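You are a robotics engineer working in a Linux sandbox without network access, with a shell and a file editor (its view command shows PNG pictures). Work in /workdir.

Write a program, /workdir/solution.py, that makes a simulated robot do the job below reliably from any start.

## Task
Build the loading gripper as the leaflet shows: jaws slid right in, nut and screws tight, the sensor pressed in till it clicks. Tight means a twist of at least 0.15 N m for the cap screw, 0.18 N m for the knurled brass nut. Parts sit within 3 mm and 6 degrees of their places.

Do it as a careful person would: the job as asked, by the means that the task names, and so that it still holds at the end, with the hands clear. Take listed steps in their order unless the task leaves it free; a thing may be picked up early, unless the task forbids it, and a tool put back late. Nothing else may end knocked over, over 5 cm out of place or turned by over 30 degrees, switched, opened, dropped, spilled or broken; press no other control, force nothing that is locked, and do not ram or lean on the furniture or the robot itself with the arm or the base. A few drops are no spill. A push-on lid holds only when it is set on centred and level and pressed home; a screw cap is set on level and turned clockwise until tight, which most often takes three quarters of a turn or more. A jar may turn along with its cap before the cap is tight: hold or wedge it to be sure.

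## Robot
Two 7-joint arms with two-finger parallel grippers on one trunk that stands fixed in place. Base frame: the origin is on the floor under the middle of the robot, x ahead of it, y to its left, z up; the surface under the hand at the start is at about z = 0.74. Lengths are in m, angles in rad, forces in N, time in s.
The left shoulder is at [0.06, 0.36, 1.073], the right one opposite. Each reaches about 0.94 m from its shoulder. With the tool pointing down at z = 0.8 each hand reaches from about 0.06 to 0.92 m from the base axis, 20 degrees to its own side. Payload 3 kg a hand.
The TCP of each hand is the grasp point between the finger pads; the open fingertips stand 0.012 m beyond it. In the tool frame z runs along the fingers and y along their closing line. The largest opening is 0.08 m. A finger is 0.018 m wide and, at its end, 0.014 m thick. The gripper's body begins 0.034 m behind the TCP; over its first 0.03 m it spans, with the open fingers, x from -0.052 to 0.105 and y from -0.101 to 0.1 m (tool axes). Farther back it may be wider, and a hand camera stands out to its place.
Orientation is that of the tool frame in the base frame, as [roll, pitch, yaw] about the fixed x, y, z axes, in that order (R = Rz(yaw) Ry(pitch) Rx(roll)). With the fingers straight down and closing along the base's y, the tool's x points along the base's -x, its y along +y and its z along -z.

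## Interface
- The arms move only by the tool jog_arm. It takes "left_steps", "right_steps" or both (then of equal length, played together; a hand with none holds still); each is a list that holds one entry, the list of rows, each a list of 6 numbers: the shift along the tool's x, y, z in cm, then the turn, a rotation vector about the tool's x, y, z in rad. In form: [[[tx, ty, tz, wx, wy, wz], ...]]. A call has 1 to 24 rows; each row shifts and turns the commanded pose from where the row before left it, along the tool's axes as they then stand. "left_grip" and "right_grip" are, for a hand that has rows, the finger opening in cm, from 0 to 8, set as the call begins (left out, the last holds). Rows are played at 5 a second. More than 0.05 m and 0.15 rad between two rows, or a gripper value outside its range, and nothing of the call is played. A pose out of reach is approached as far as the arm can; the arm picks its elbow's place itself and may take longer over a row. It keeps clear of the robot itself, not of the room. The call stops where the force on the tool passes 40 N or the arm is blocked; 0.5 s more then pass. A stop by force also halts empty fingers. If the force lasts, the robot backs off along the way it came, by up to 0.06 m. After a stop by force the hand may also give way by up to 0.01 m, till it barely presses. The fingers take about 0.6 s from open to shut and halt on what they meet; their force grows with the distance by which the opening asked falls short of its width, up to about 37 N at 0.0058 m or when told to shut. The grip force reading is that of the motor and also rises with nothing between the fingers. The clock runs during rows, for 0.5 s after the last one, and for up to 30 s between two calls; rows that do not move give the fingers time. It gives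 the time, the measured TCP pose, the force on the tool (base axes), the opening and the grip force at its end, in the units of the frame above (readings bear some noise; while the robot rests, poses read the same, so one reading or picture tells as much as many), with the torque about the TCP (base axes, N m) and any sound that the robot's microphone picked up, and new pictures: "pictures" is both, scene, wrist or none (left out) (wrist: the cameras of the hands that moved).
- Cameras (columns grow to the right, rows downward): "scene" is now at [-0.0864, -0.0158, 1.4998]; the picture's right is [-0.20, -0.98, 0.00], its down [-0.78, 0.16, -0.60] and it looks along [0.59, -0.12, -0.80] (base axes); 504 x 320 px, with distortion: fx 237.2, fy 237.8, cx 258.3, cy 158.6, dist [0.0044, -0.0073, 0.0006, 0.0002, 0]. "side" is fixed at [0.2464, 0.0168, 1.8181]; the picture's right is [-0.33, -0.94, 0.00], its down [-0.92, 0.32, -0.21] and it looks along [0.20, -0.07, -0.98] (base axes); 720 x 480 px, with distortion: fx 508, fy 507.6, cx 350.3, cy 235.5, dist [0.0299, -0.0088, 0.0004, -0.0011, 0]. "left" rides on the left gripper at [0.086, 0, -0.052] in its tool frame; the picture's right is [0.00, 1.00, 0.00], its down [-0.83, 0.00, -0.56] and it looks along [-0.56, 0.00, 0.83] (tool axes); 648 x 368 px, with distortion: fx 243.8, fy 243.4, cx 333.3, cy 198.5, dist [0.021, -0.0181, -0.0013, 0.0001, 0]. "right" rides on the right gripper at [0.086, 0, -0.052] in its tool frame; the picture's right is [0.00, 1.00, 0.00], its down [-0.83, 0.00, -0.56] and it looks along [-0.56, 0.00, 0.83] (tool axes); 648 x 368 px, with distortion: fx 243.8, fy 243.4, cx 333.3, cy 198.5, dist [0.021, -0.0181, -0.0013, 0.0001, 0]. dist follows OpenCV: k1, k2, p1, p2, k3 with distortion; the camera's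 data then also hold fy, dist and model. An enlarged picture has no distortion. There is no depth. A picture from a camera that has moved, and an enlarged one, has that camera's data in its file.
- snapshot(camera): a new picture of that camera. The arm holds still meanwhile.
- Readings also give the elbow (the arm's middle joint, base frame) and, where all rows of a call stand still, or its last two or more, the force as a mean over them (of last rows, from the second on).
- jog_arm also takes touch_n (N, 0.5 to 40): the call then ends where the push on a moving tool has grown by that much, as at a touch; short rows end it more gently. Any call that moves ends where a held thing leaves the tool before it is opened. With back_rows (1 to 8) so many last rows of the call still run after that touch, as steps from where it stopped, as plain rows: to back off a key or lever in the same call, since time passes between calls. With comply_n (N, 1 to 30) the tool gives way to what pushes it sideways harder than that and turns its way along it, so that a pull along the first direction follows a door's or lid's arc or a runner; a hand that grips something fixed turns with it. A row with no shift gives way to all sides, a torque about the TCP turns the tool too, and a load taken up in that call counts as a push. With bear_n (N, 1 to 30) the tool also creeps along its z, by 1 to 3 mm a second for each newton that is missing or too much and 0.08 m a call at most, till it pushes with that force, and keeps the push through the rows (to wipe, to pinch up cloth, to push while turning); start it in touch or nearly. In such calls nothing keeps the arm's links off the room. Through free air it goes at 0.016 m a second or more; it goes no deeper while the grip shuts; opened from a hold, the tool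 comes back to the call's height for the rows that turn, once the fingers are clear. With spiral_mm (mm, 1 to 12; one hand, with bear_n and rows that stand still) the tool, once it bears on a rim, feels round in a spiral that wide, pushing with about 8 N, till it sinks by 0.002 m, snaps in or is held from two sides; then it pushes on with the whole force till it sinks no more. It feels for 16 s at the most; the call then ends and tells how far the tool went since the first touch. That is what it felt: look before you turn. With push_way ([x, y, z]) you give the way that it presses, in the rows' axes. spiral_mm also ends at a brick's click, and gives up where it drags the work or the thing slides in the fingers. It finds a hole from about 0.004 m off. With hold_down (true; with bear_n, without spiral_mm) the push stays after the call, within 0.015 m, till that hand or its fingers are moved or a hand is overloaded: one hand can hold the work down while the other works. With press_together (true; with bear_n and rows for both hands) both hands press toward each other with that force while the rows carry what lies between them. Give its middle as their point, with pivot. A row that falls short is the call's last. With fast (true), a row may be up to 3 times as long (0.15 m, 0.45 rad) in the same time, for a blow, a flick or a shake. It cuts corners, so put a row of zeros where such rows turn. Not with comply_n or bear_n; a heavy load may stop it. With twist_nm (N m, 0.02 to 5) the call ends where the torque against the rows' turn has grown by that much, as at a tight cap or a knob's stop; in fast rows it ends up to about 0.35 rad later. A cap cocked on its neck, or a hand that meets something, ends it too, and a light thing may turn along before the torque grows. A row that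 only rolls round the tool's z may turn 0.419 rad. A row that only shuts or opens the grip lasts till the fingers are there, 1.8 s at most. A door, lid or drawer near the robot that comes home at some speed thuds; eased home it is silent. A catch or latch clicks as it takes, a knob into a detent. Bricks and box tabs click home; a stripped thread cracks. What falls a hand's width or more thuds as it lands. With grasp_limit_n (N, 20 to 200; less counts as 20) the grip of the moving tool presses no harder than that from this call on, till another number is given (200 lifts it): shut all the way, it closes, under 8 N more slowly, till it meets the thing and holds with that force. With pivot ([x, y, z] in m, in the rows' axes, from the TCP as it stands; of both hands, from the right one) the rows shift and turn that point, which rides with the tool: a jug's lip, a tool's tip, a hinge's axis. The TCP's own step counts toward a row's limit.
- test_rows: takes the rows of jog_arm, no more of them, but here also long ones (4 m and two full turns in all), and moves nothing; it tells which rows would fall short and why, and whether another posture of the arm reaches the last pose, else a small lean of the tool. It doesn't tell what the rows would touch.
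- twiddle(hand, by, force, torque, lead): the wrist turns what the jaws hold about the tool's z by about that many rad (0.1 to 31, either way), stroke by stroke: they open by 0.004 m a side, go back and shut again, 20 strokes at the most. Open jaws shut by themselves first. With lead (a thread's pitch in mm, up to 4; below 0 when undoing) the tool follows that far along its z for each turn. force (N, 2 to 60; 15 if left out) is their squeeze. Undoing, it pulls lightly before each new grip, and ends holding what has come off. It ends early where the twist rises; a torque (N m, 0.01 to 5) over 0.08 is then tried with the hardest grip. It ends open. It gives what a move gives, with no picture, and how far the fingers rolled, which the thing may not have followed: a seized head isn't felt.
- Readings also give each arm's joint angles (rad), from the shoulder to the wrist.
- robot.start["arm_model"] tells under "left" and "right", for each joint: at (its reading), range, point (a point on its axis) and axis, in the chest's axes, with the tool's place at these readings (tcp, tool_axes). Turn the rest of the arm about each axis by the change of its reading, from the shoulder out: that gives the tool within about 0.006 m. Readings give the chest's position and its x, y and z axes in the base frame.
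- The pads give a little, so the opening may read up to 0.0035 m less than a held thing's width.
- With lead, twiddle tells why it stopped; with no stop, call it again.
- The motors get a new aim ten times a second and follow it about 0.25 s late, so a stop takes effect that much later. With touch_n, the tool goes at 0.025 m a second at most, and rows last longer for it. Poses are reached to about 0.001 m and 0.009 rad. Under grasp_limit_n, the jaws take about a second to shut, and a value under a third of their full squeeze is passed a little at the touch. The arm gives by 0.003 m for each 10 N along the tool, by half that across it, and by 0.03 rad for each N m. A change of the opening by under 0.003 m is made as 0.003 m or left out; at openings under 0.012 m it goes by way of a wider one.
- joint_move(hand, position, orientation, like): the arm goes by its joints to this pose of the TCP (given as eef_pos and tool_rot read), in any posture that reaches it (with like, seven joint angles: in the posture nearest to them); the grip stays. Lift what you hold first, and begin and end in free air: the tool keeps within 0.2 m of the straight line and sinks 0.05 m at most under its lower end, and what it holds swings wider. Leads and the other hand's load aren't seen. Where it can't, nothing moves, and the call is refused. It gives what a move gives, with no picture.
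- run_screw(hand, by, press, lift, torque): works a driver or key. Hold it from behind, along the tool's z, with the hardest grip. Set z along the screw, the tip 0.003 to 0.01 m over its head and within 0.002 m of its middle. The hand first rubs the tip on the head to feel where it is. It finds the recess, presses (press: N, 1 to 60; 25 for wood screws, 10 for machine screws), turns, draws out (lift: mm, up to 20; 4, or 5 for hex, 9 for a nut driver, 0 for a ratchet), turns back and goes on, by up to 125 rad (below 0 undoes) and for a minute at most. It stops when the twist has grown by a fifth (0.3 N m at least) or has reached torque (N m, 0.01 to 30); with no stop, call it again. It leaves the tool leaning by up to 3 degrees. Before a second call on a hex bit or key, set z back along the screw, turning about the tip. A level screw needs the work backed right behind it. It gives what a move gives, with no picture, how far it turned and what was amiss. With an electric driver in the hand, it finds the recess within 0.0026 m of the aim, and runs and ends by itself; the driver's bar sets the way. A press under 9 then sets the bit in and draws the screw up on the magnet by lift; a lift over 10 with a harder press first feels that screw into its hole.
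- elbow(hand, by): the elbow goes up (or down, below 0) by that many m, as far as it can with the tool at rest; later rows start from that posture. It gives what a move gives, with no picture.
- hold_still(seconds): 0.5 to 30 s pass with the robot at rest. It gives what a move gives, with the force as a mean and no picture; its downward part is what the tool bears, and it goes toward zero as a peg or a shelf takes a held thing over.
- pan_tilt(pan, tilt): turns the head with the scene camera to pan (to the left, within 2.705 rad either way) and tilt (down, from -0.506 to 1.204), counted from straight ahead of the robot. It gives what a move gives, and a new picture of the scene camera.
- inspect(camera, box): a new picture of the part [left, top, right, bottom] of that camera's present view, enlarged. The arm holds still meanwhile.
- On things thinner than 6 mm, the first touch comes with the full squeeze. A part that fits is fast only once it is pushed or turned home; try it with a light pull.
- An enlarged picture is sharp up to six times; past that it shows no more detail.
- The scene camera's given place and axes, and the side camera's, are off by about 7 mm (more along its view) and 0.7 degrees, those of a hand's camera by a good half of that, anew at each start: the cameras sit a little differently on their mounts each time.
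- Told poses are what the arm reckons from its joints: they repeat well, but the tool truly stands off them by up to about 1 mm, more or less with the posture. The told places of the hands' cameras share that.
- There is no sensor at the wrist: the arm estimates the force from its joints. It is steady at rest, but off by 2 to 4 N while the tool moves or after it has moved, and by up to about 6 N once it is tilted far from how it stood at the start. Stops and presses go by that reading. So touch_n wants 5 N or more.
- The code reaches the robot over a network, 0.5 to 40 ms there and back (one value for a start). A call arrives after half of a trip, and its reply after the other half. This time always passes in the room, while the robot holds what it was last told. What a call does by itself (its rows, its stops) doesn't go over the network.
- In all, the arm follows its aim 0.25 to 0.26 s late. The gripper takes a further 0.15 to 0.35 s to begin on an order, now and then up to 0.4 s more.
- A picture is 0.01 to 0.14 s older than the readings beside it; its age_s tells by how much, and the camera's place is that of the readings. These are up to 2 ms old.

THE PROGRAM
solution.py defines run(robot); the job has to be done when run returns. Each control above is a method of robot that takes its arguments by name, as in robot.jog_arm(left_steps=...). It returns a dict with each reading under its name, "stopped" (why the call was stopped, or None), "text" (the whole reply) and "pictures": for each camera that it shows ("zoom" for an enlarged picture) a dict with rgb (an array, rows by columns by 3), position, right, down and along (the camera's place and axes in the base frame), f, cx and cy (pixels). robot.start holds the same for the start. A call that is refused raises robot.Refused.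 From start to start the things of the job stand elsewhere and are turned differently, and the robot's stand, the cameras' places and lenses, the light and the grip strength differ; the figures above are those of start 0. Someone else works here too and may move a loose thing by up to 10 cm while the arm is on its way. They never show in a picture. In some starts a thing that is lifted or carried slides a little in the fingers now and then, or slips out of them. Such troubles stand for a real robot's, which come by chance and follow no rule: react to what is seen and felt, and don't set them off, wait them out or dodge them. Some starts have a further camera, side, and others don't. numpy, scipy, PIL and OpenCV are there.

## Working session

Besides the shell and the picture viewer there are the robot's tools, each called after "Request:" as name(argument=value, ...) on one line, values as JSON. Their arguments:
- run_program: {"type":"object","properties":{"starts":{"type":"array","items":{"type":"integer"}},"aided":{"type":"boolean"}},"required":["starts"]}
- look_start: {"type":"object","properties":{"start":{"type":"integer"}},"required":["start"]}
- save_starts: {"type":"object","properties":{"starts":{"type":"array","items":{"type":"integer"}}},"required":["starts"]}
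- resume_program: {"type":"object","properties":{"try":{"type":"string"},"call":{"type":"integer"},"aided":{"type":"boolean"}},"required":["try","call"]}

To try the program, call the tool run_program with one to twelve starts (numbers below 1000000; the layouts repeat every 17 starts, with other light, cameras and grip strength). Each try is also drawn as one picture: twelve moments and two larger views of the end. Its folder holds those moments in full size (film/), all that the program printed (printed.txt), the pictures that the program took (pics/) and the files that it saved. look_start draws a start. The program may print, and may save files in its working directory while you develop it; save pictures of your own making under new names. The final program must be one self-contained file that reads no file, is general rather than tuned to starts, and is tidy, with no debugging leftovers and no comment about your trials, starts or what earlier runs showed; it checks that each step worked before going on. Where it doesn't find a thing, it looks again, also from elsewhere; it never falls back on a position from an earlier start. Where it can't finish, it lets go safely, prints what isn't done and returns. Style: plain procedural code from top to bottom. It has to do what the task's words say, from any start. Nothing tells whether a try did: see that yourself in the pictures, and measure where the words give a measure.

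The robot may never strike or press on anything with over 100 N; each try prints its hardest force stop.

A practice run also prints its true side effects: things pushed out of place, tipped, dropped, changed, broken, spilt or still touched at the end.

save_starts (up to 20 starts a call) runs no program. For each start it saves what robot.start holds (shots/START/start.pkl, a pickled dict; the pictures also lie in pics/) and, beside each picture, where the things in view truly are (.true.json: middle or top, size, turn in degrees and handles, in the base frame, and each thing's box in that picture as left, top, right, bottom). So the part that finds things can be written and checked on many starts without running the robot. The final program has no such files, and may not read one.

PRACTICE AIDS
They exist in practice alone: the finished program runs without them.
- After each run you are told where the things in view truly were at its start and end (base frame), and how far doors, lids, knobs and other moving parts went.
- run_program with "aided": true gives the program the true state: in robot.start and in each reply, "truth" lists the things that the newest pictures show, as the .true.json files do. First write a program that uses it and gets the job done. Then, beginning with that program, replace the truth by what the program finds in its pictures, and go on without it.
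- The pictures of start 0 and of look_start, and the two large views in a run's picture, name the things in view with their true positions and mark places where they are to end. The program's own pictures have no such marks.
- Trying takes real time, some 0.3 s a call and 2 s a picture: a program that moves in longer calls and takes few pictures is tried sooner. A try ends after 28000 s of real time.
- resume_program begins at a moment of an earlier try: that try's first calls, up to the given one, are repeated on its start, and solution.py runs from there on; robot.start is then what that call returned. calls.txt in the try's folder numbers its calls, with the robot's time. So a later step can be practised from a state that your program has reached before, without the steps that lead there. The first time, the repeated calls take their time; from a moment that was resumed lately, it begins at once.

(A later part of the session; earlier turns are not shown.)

```bash
cd /workdir && cat src/50_look.py
```

```text
# ---------------------------------------------------------------- looking round

WIDE = (130, 35, 535, 265)
SURVEY = [('left', 0.66, 0.25, 12), ('left', 0.47, 0.25, 22), ('right', 0.47, -0.25, 22), ('right', 0.66, -0.25, 12),
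          ('right', 0.6, 0.0, 18)]
SECOND_SURVEY = [('left', 0.42, 0.05, 24), ('left', 0.7, 0.1, 25), ('left', 0.56, 0.42, 22), ('right', 0.72, -0.1, 25),
                 ('right', 0.56, -0.42, 22), ('right', 0.38, -0.15, 20)]
# The bigger and plainer kinds are sought first.
SEARCH_ORDER = (['rack', 'stand with key', 'finger'], ['buffer', 'sensor', 'ring', 'nut', 'star', 'stand'], ['jaw', 'key'], ['screw'])
# Turn and lean (degrees) of the hand, and how far it stands before and over the body.
BODY_VIEWS = [(-75, 0, 0, 0.14), (20, 30, 0.04, 0.2), (30, 0, 0, 0.12), (115, 0, 0, 0.14), (160, -18, 0.05, 0.15),
              (75, 10, 0.01, 0.15), (-25, 15, 0.02, 0.15), (0, 5, 0.01, 0.17)]


def things_of(*kinds, at=None):
    return [thing for thing in state['things'] if thing['kind'] in kinds and at in (None, thing['at'])]


def unfitted(kind):
    return [thing for thing in things_of(kind) if thing['at'] != 'fitted']


def pose_of(kind):
    return things_of(kind)[0]['pose']


def forget(thing):
    """Notes a thing as lost, with all that stands in it."""
    gone = [thing] + [other for other in state['things'] if other['at'] == thing['kind']]
    state['things'] = [other for other in state['things'] if not any(other is one for one in gone)]
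    state['lost'] += [{'kind': one['kind'], 'near': middle_of(one), 'looks': 0} for one in gone]
    if 'score' in thing:
        state['doubted'].append(middle_of(thing))


def missing():
    return [kind for kind in KINDS if any(lost['kind'] == kind for lost in state['lost'])]


def screens(view, *without):
    """All that may hide something in this picture, but for the given things."""
    if 'fingers' not in view:
        view['fingers'] = hand_solid(view)
    return [view['fingers']] + [(SHAPES[thing['kind']], where(thing, view)) for thing in state['things']
                                if not any(thing is one for one in without)]


def where(thing, view):
    """The thing's pose; if the picture's hand holds it, as it was when the picture was taken."""
    held = state['held'].get(view['hand'])
    return view['tool'] @ held[1] if held and held[0] is thing else thing['pose']


def overview(stations):
    views = []
    for hand, x, y, pitch in stations:
        try:
            poses = np.array([shift(x - back, y, state['table'] + 0.37) @ turn(Y * (pitch * DEG - 2.4 * back)) @ DOWN
                              for back in np.arange(0, 0.17, 0.04)])
            travel(hand, poses[np.argmax(postures(hand, poses)[1] > 0.05)])
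            views.append(photograph(hand, WIDE))
        except Trouble as trouble:
            print(f'One view is left out: {trouble}.')
            state['aim'] = {hand: tool(hand) for hand in HANDS}
    return views


def fit_body(view, chuck):
    """The body's pose and the share of its edges that were found, in a picture whose camera is only roughly known."""
    shape, others, (right, down, along) = SHAPES['chuck'], screens(view, chuck), view['camera'][:3, :3].T
    starts = [scan(view, shape, shift(*along * depth * MM) @ chuck['pose'], 17 * MM, (right, down), others, False) for depth in range(-12, 13, 4)]
    poses = [fit_pose(view, shape, start, [4 * MM] * 3 + [0.015] * 3, others, 4 * MM)[0] for start in best_of(starts, 3)]
    return max((fit_pose(view, shape, pose, [3 * MM] * 3 + [0.01] * 3, others, 2 * MM) for pose in poses), key=lambda fit: fit[1])


def calibrate(hand, chuck):
    """Looks at the body from several sides and finds from that how the camera sits on the hand."""
    corners, views = SHAPES['chuck']['corners'], []
    facing = np.arctan2(chuck['pose'][1, 3] - 0.36 * SIDE[hand], chuck['pose'][0, 3])
    for yaw, tilt, back, up in BODY_VIEWS:
        pose = shift(*chuck['pose'][:3, 3]) @ turn(Z * facing) @ shift(-back, 0, up) @ turn(-Z * SIDE[hand] * yaw * DEG) \
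            @ turn(Y * tilt * DEG) @ DOWN
        if len(views) < 5 and postures(hand, pose[None])[1][0] > 0.05:
            travel(hand, pose)
            view = zoom_on(hand, apply(chuck['pose'], corners[corners[:, 2] > -1 * MM]), 2 * MM)
            seen, share = fit_body(view, chuck)
            note('  body view', gap(chuck['pose'], seen) / MM, round(share, 2))
            if share > 0.58:
                views.append((view, inv(view['camera']) @ seen @ shift(z=15 * MM)))
    if len(views) < 3:
        raise Trouble(f'the {hand} hand sees too little of the body')
    mount, body = state['mount'][hand], placed(chuck['pose'], [*chuck['pose'][:2, 3], state['table'] + CHUCK_FLOOR])

    def misses(x):
        return np.concatenate([gap(body @ nudge(x[:6]) @ shift(z=15 * MM), view['tool'] @ mount @ nudge(x[6:]) @ seen)
                               / ([0.2 * MM] * 3 + [0.002] * 3) for view, seen in views]
                              + [x / [20 * MM, 20 * MM, 0.7 * MM, 0.004, 0.004, 0.05, 4 * MM, 4 * MM, 4 * MM, 0.01, 0.01, 0.01]])
    x = least_squares(misses, np.zeros(12), loss='soft_l1', x_scale=1e-3).x
    x = least_squares(misses, x, loss='cauchy', f_scale=2, x_scale=1e-3).x
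    note('calibrate', hand, x / MM, misses(x)[:-12].reshape(-1, 6).std(0), len(views))
    if np.sum(np.abs(misses(x)[:-12]).reshape(-1, 6).max(1) < 5) < 3 or abs(x[2]) > 4 * MM:
        raise Trouble(f'the {hand} hand\'s pictures of the body do not agree')
    state['mount'][hand], chuck['pose'] = mount @ nudge(x[6:]), body @ nudge(x[:6])
    return [view for view, _ in views]


def adopt(finds):
    """Takes the best of these finds for things, as long as one of their kind is lost."""
    for find in finds:  # a closer look has not borne out earlier finds at these places
        find['score'] -= 0.1 * sum(np.linalg.norm(middle_of(find) - place) < 0.04 for place in state['doubted'])
    for find in sorted(finds, key=lambda find: -find['score']):
        near = np.linalg.norm((middle_of(find) - pose_of('chuck')[:3, 3])[:2]) < 0.62
        apart = all(overlap(find, thing) < 0.15 or find['at'] == thing['kind'] for thing in state['things'] if thing['at'] != 'hand')
        if near and apart and find['score'] > 0.45 and find['kind'] in missing():
            note('found', find['kind'], middle_of(find), round(heading(find['pose']) / DEG), round(find['score'], 2))
            state['lost'].pop([lost['kind'] for lost in state['lost']].index(find['kind']))
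            state['things'].append(find)
            if find['kind'] == 'stand with key':
                find['kind'], state['key at first'] = 'stand', raised(find['pose'], KEY_SEAT * MM)
                state['things'].append({'kind': 'key', 'pose': state['key at first'], 'at': 'stand'})


def glimpses(view, kinds, any_face):
    """What this picture seems to show of the lost things of these kinds, the likeliest first."""
    kinds, known = [kind for kind in kinds if kind in missing()], screens(view)
    finds = search(view, kinds, known, any_face) + [find for kind in kinds for find in search_holes(view, kind, known)]
    return sorted((find for find in finds if find['kind'] in kinds and find['score'] > 0.45), key=lambda find: -find['score'])


def take_stock(views, any_face=False):
    for kinds in SEARCH_ORDER:
        adopt([find for view in views for find in glimpses(view, kinds, any_face)])


def stations_round(point):
    """Places from which to see what lies round this point."""
    x, y = np.clip(point[:2], (0.36, -0.55), (0.78, 0.55))
    near, far = HANDS if y > 0 else HANDS[::-1]
    return [(near, x, y, 20), (far if abs(y) < 0.2 else near, x - 0.05, y - 0.12 * SIDE[near], 20), (near, x - 0.08, y + 0.1 * SIDE[near], 10)]


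def floors_round(heights, point, reach):
    """The heights of the broadest level faces round this point."""
    (i, j), cells = np.int32((point[:2] - RELIEF_CORNER) / MM), int(reach / MM)
    heights = heights[max(i - cells, 0):i + cells, max(j - cells, 0):j + cells].ravel() * MM / 10
    steps = np.int32(np.rint(heights / (3 * MM)))
    areas = np.bincount(steps)
    return [state['table'] + np.median(heights[steps == step]) for step in np.argsort(-areas)[:3] if areas[step] > 700] or [state['table']]


def look_closer(hand, kind, point):
    """Makes out in an enlarged picture how a thing of this kind rests at that point: in its hole, flat, or propped up."""
    shape, reliefs = SHAPES[kind], relief()
    view = zoom_on(hand, point[None], 1.8 * shape['radius'])
    pixel, others = project(view, point), screens(view)
    finds = search_holes(view, kind, others)
    for faces, propped in ((FACES[kind], False), (any_faces(kind), True)):
        for floor in floors_round(reliefs[0], point, shape['radius'] + 0.04):
            if not (propped and any(find['score'] > 0.8 for find in finds)):
                score, pose = match(view, kind, pixel, faces, others, floor, propped)
                afloat = headroom(reliefs[1:2], apply(pose, np.vstack([shape['cloud'], shape['corners']])))[0] > 5 * MM
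                score = score * novelty(view, shape, pose, others) - 0.1 * propped - 0.2 * afloat
                finds.append({'kind': kind, 'pose': pose, 'score': score, 'at': 'table', 'propped': propped})
    find = max(finds, key=lambda find: find['score'])
    note('closer', kind, middle_of(find), [(f['at'], f.get('propped'), round(float(f['pose'][2, 3]), 3), round(float(f['score']), 2)) for f in finds])
    show(view, shape, find['pose'], others)
    return find


def look_for_lost(view):
    """Takes a closer look at all that may be a lost thing in this picture, also on and against other things."""
    keep(f'look{state["calls"]}', [view])
    for kinds in SEARCH_ORDER:
        for find in glimpses(view, kinds, any_face=True):
            if find['kind'] in missing():
                adopt([look_closer(view['hand'], find['kind'], middle_of(find)) if find['kind'] in HOLDS else find])
    for lost in [lost for lost in state['lost'] if lost['kind'] in HOLDS and lost['near'] is not None]:
        for pixel in patches(view, lost['kind'], lost['near'], screens(view)):
            if lost['kind'] in missing():
                adopt([look_closer(view['hand'], lost['kind'], sight(view, pixel, state['table'] + 0.025))])


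def look_again(needed=None):
    """Looks for what is newly lost, round where it last was and then everywhere. A kind that is needed is sought a few times more."""
    for lost in list(state['lost']):
        if lost['looks'] < (4 if lost['kind'] == needed else 1):
            lost['looks'] += 1
            for station in ([] if lost['near'] is None else stations_round(lost['near'])) + SECOND_SURVEY + SURVEY:
                for view in overview([station]) if lost['kind'] in missing() else ():
                    look_for_lost(view)


def survey():
    """Finds the body, calibrates the cameras on it, and finds everything else."""
    views, finds = [], []
    for stations in (SURVEY, SECOND_SURVEY):
        if not finds:
            views += overview(stations)
            finds = [find for view in views for find in search(view, ['chuck'], [], least=0.3)]
    if not finds:
        raise Trouble('the body is nowhere to be seen')
    chuck = dict(max(finds, key=lambda find: find['score']), at='fixed')
    leaflet = {'kind': 'leaflet', 'pose': find_leaflet(views, chuck['pose']), 'at': 'fixed'}
    state['things'] = [chuck, leaflet]
    close = calibrate('right', chuck) + calibrate('left', chuck)
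    for view in views + close:
        view['camera'] = view['tool'] @ state['mount'][view['hand']]
    holder = find_holder(views[-1:] + close, chuck['pose'])
    state['things'] += [{'kind': kind, 'pose': holder, 'at': 'fixed'} for kind in ('holder', 'plate')]
    state['lost'] = [{'kind': kind, 'near': None, 'looks': 0} for kind in KINDS if kind != 'chuck' for _ in range(KINDS[kind][0])]
    keep('survey', (views, close))
    take_stock(views)
    take_stock(views, any_face=True)
    look_again()
```

```bash
cd /workdir && grep -n -B8 -A10 REFUSED runs/045_start32/log.txt | cut -c1-260 | head -70; grep -c REFUSED runs/04*/log.txt runs/03*/log.txt
```

```text
319-[884 c495]   sight screw [  0.954  -1.411  -0.028 -44.81   -2.062   7.484] 0.69
320-[886 c496]   arrive 0 [ 0.082 -0.237  0.218 -0.698  3.204  1.16 ]
321-[887 c498]   sight screw [-0.772  0.631 -0.266 16.57  -1.885 -2.802] 0.92
322-[888 c499]   arrive 0 [ 0.508  0.272  0.306 -0.309  0.318 -1.024]
323-[889 c500]   creep [ 0.012  0.111  0.089  0.598  0.318 -0.028] [-1.1  1.1  2.1] 
324-[890 c501]   creep [ 0.13   0.103 -0.101  0.598  0.318 -0.028] [-0.1  0.7  0.6] 
325-[891 c502]   grip 12.0 45.2 [0.  0.7 0.6]
326-[895 c505]   held [  0.041   0.029   0.092  -0.428 -20.706   1.598] 0.89 12.0
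327:[897 c506] REFUSED [ 0.291 -0.379  0.017  2.402  0.044  1.206  0.365] [ 2.663  1.24  -1.652  2.317 -0.092  0.859  1.563] [ 0.449 -0.229  1.09 ] [0.383 0.035 1.09 ]
328:[900 c507] REFUSED [ 1.44   0.415 -0.785  2.36  -0.047  1.033  0.977] [ 2.663  1.24  -1.652  2.317 -0.092  0.859  1.563] [ 0.407 -0.167  0.838] [0.383 0.035 1.09 ]
329:[901 c508] REFUSED [ 2.047  0.813 -1.216  2.34  -0.086  0.944  1.283] [ 2.663  1.24  -1.652  2.317 -0.092  0.859  1.563] [ 0.445 -0.13   0.885] [0.383 0.035 1.09 ]
330-[901 c508] TROUBLE the robot refused joint_move: it found no way there; nothing moved
331-[904 c509]   creep [-0.306 -0.505  0.437  0.     0.     0.   ] [ 0.7 -0.2  0.1] 
332-[906 c512]   held [ 0.519  0.064 -0.26   0.39  14.43  -1.428] 0.92 12.0
333-[906 c512] onward screw right to fitted 4.32
334-[909 c515]   body [-0.228 -1.094 -0.252 -0.    -0.     0.053] 0.84
335-[909 c516]   slider finger [-2.242  0.416 -0.429 -0.961  1.324  0.832] 0.84
336-[909 c517]   slider finger [ -1.968   0.07   -0.445   1.043  -0.839 -13.166] 0.82
337-[909 c518]   held [ 0.016 -0.054 -0.042 -0.395  7.68   1.432] 0.91 12.0
338-[911 c519]   arrive 0 [ 0.435  0.356 -0.22   2.479 -4.561  1.693]
339-[914 c520]   creep [ 0.254  0.198  0.066  1.479 -4.56   1.695] [ 1.1 -0.6  1.3] 
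runs/040_start10/log.txt:3
runs/040_start11/log.txt:0
runs/040_start12/log.txt:0
runs/040_start13/log.txt:0
runs/040_start8/log.txt:1
runs/040_start9/log.txt:1
runs/041_start11/log.txt:0
runs/041_start14/log.txt:0
runs/041_start15/log.txt:0
runs/041_start16/log.txt:0
runs/041_start17/log.txt:1
runs/041_start19/log.txt:1
runs/041_start20/log.txt:0
runs/041_start21/log.txt:0
runs/042_start11/log.txt:1
runs/042_start14/log.txt:2
runs/042_start2/log.txt:0
runs/042_start4/log.txt:1
runs/043_start11/log.txt:0
runs/043_start14/log.txt:0
runs/043_start2/log.txt:0
runs/043_start5/log.txt:0
runs/044_start11/log.txt:1
runs/044_start14/log.txt:1
runs/044_start2/log.txt:0
runs/044_start5/log.txt:0
runs/045_start22/log.txt:0
runs/045_start23/log.txt:0
runs/045_start24/log.txt:0
runs/045_start25/log.txt:0
runs/045_start26/log.txt:0
runs/045_start27/log.txt:4
runs/045_start31/log.txt:1
runs/045_start32/log.txt:3
runs/030_start0/log.txt:0
runs/031_start0/log.txt:0
runs/032_start0/log.txt:0
runs/033_start0/log.txt:0
runs/034_start0/log.txt:0
runs/035_start1/log.txt:0
runs/035_start2/log.txt:0
runs/035_start3/log.txt:0
runs/035_start4/log.txt:0
runs/035_start5/log.txt:0
runs/035_start6/log.txt:0
runs/035_start7/log.txt:0
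runs/035_start8/log.txt:0
runs/037_start1/log.txt:0
runs/037_start3/log.txt:0
runs/037_start5/log.txt:6
runs/037_start6/log.txt:1
runs/037_start7/log.txt:0
runs/037_start8/log.txt:0
runs/038_start3/log.txt:0
runs/039_start3/log.txt:0
```

```bash
cd /workdir && grep -n -B12 -A6 'no hand can get' runs/045_start31/log.txt | cut -c1-240 | head -60; grep -n 'held\|TROUBLE\|onward\|plan key\|tight' runs/045_start25/log.txt | tail -70 | cut -c1-200
```

```text
280-[755 c430] put down finger [ 0.418 -0.017  0.804] [-0.868  0.423 -0.259] [-0.101 -0.12   0.988]
281-[763 c432]   creep [-0.031 -0.255  0.374 -4.986  3.989 -1.535] [-1.8 -4.2  1.1] 
282-[770 c439] closer finger [ 0.456 -0.015  0.752] [('table', False, 0.751, 0.76), ('table', True, 0.752, 0.79)]
283-[770 c439] found finger [ 0.456 -0.015  0.752] 59 0.79
284-[770 c439] clearing finger left 2.22 3.0 [ 0.456 -0.015  0.752] 0.012 10 18881
285-[808 c443]   sight finger [ -0.4    -1.529  -0.672  -6.124  -3.478 -39.746] 0.84
286-[810 c444]   arrive 0 [ 0.128  0.01   0.193 -0.192 -1.951 -2.123]
287-[811 c446]   sight finger [-0.683  0.431  0.087 -5.317 -0.434 -2.547] 0.85
288-[812 c447]   arrive 0 [-0.373 -0.28  -0.226 -2.68   5.3   -0.959]
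289-[813 c448]   creep [-0.334  0.164 -0.175 -2.35   3.219  0.928] [-1.6 -1.7  0.7] 
290-[814 c449]   creep [-0.354  0.327  0.444 -2.35   3.219  0.928] [-1.1 -2.   0.2] 
291-[815 c450]   grip 10.1 26.9 [ 0.1 -2.   1.4]
292:[818 c451] TROUBLE no hand can get there
293:[818 c451] TROUBLE no hand can get there
294-[826 c453] put down finger [0.406 0.153 0.804] [-0.554 -0.791 -0.259] [0.021 0.094 0.995]
295-[834 c455]   creep [-0.457 -0.408  0.727 -3.501 -3.013 -1.873] [-4.1 -5.  -5. ] 
296-[840 c462] closer finger [0.44  0.171 0.751] [('table', False, 0.751, 0.8)]
297-[840 c462] found finger [0.44  0.171 0.751] -31 0.8
298-[840 c462] clearing finger left 2.38 2.52 [0.44  0.171 0.751] 0.012 20 17342
299-[856 c466]   sight finger [-0.723 -0.194 -1.24  -4.339  7.054  0.87 ] 0.81
388:[1000 c624]   held [-0.034 -0.011 -0.308 -0.314 -7.838 -0.134] 0.94 17.7
389:[1000 c624] onward key right to stand 0.53
391:[1003 c628]   held [-0.072  0.019  0.022 -0.174  1.006 -0.14 ] 0.97 17.7
396:[1015 c635] plan key right to screw 6.45 [ 0.836 -0.197  0.799] tilts [24, 24] grip [-1.22   0.    98.141]
404:[1031 c649]   held [  0.377  -0.073  -0.529  -1.119 -12.723  -2.99 ] 0.94 17.7
407:[1035 c655]   held [ 0.025 -0.025  0.034 -0.029 -1.028  0.17 ] 0.94 17.7
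412:[1048 c663]   held [ 0.179 -0.005  0.537  0.361 14.474 -2.52 ] 0.94 17.7
421:[1067 c678] CHECKPOINT tight0
422:[1068 c680]   held [ 0.028  0.057 -0.166 -2.741 -3.392  0.345] 0.93 17.7
423:[1068 c680] onward key right to screw 3.44
426:[1072 c686]   held [ 0.218 -0.031  0.035  0.65   3.977  1.06 ] 0.91 17.7
431:[1084 c694]   held [ 0.063  0.001 -0.111  2.811 -1.893  0.812] 0.87 17.7
434:[1095 c700]   held [ 0.374 -0.027 -0.171  2.085  3.024 -0.927] 0.87 17.7
438:[1108 c707]   held [ 0.232 -0.009 -0.108 -2.475 -1.393  1.544] 0.86 17.7
441:[1119 c713]   held [ 0.227 -0.009  0.094  0.046  4.044  0.08 ] 0.87 17.7
444:[1130 c719]   held [ 0.215  0.004 -0.026  1.395  2.532 -1.082] 0.86 17.7
447:[1141 c725]   held [ 0.234  0.005 -0.007 -1.19   3.028  0.365] 0.87 17.7
450:[1152 c731]   held [ 0.289  0.005  0.069 -1.375  5.071 -0.292] 0.87 17.7
453:[1164 c737]   held [ 0.167  0.019 -0.016 -0.284 -0.2    0.583] 0.87 17.7
454:[1164 c737] TROUBLE the key has slid in the fingers
456:[1168 c741]   held [ 0.002 -0.023 -0.119 -0.024 -2.87   0.325] 0.9 17.7
457:[1168 c741] onward key right to screw 3.46
460:[1171 c746]   held [ 0.004 -0.029 -0.059 -0.368 -1.416  0.44 ] 0.9 17.7
465:[1183 c754]   held [ 0.182  0.031  0.188  0.155  3.774 -0.526] 0.89 17.7
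468:[1194 c760]   held [ 0.241 -0.002 -0.002  1.886  2.374 -0.37 ] 0.89 17.7
471:[1206 c766]   held [ 0.29  -0.018  0.059  1.158  6.08  -0.132] 0.89 17.7
474:[1217 c772]   held [ 0.205 -0.015  0.065 -2.942  1.215  0.967] 0.88 17.7
477:[1228 c778]   held [ 0.199  0.023 -0.035 -1.022 -0.243 -0.259] 0.86 17.7
480:[1239 c784]   held [ 0.279 -0.011  0.053  3.213  3.942 -0.612] 0.88 17.7
483:[1250 c790]   held [ 0.231  0.006 -0.057 -1.091  0.658  0.364] 0.88 17.7
487:[1262 c797]   held [ 0.248  0.029  0.158 -3.914 -4.115 -1.577] 0.86 17.7
497:[1281 c813] CHECKPOINT tight1
498:[1282 c815]   held [ 0.127 -0.019 -0.284  5.888 -5.395 -2.394] 0.93 17.7
499:[1282 c815] onward key right to screw 3.45
502:[1286 c821]   held [-0.074 -0.002  0.015  0.646  0.238  0.41 ] 0.84 17.7
507:[1298 c829]   held [ 0.254 -0.02   0.141  1.202  6.894  2.158] 0.88 17.7
510:[1309 c835]   held [ 0.203  0.008 -0.006 -0.686  0.597  0.803] 0.86 17.7
514:[1321 c842]   held [ 0.191 -0.003  0.06   2.66   2.559 -1.539] 0.86 17.7
517:[1332 c848]   held [ 0.257  0.001 -0.096  0.441  7.17  -0.669] 0.87 17.7
522:[1345 c856]   held [ 0.23  -0.043  0.105  1.994  3.16   0.911] 0.9 17.7
525:[1356 c862]   held [ 0.15   0.022 -0.065 -2.743  1.181  0.826] 0.89 17.7
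528:[1367 c868]   held [ 0.324 -0.003 -0.061 -0.13  10.929 -1.084] 0.87 17.7
532:[1379 c875]   held [ 0.23   0.023  0.077 -1.346  2.121  0.969] 0.85 17.7
537:[1390 c883]   held [ 0.203  0.006 -0.062 -2.099 -0.19   0.781] 0.87 17.7
540:[1402 c889]   held [ 0.251  0.012  0.126  1.862  4.503 -1.073] 0.89 17.7
541:[1402 c889] TROUBLE the key has slid in the fingers
543:[1406 c893]   held [-0.089 -0.023 -0.166 -0.317 -4.155  0.809] 0.89 17.7
544:[1406 c893] onward key right to stand 0.52
546:[1409 c897]   held [ 0.022  0.025 -0.046 -0.388 -0.061 -0.721] 0.97 17.7
551:[1420 c904] plan key right to screw 1.8 [ 0.836 -0.197  0.799] tilts [0, 0] grip [ 0.   0.  98.4]
559:[1435 c918]   held [ 1.134  0.099 -0.968 -1.058 23.88  -2.02 ] 0.89 17.7
563:[1439 c924]   held [ 0.511 -0.203 -0.61  -2.317 -0.862  1.333] 0.95 17.7
564:[1439 c924] TROUBLE the key has slid in the fingers
565:[1439 c925]   held [ 0.004 -0.022 -0.04  -0.087 -0.732  0.616] 0.96 17.7
566:[1439 c925] onward key right to screw 3.66
569:[1444 c930]   held [-0.027  0.046  0.128  0.928  1.464 -1.437] 0.8 17.7
574:[1454 c938]   held [ 0.015 -0.026  0.065  1.198  2.69   1.824] 0.81 17.7
577:[1463 c944]   held [ 0.061 -0.034 -0.106  3.333  6.917  0.063] 0.8 17.7
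581:[1473 c951]   held [ 0.079 -0.012 -0.081  1.243  2.764 -0.35 ] 0.82 17.7
584:[1485 c957]   held [ 0.059  0.004 -0.095  0.175  1.794 -0.765] 0.82 17.7
587:[1496 c963]   held [ 0.065  0.042  0.004 -1.353  0.998 -0.084] 0.81 17.7
594:[1516 c976] CHECKPOINT tight2
596:[1517 c978]   held [ 0.025  0.004 -0.15  -0.398 -1.443 -3.751] 0.84 17.7
597:[1517 c978] onward key right to stand 0.6
599:[1520 c982]   held [-0.062 -0.017  0.105 -0.365  1.334  2.955] 0.93 17.7
624:[1593 c1025]   held [ 0.014  0.043 -0.348  0.192 -1.092  0.716] 0.9 14.8
627:[1600 c1030]   held [ 0.131 -0.    -0.047 -0.172  1.656 -0.638] 0.96 14.8
653:[1639 c1063] plan key right to stand 1.56 [ 0.836 -0.196  0.799] tilts [12, 12] grip [-0.624  0.    98.334]
661:[1659 c1078]   held [ 0.786 -0.216 -1.734 11.757 -3.704 -0.411] 0.93 17.7
663:[1663 c1082]   held [ 0.092 -0.019 -0.085 -3.439  0.776  2.944] 0.95 17.7
```

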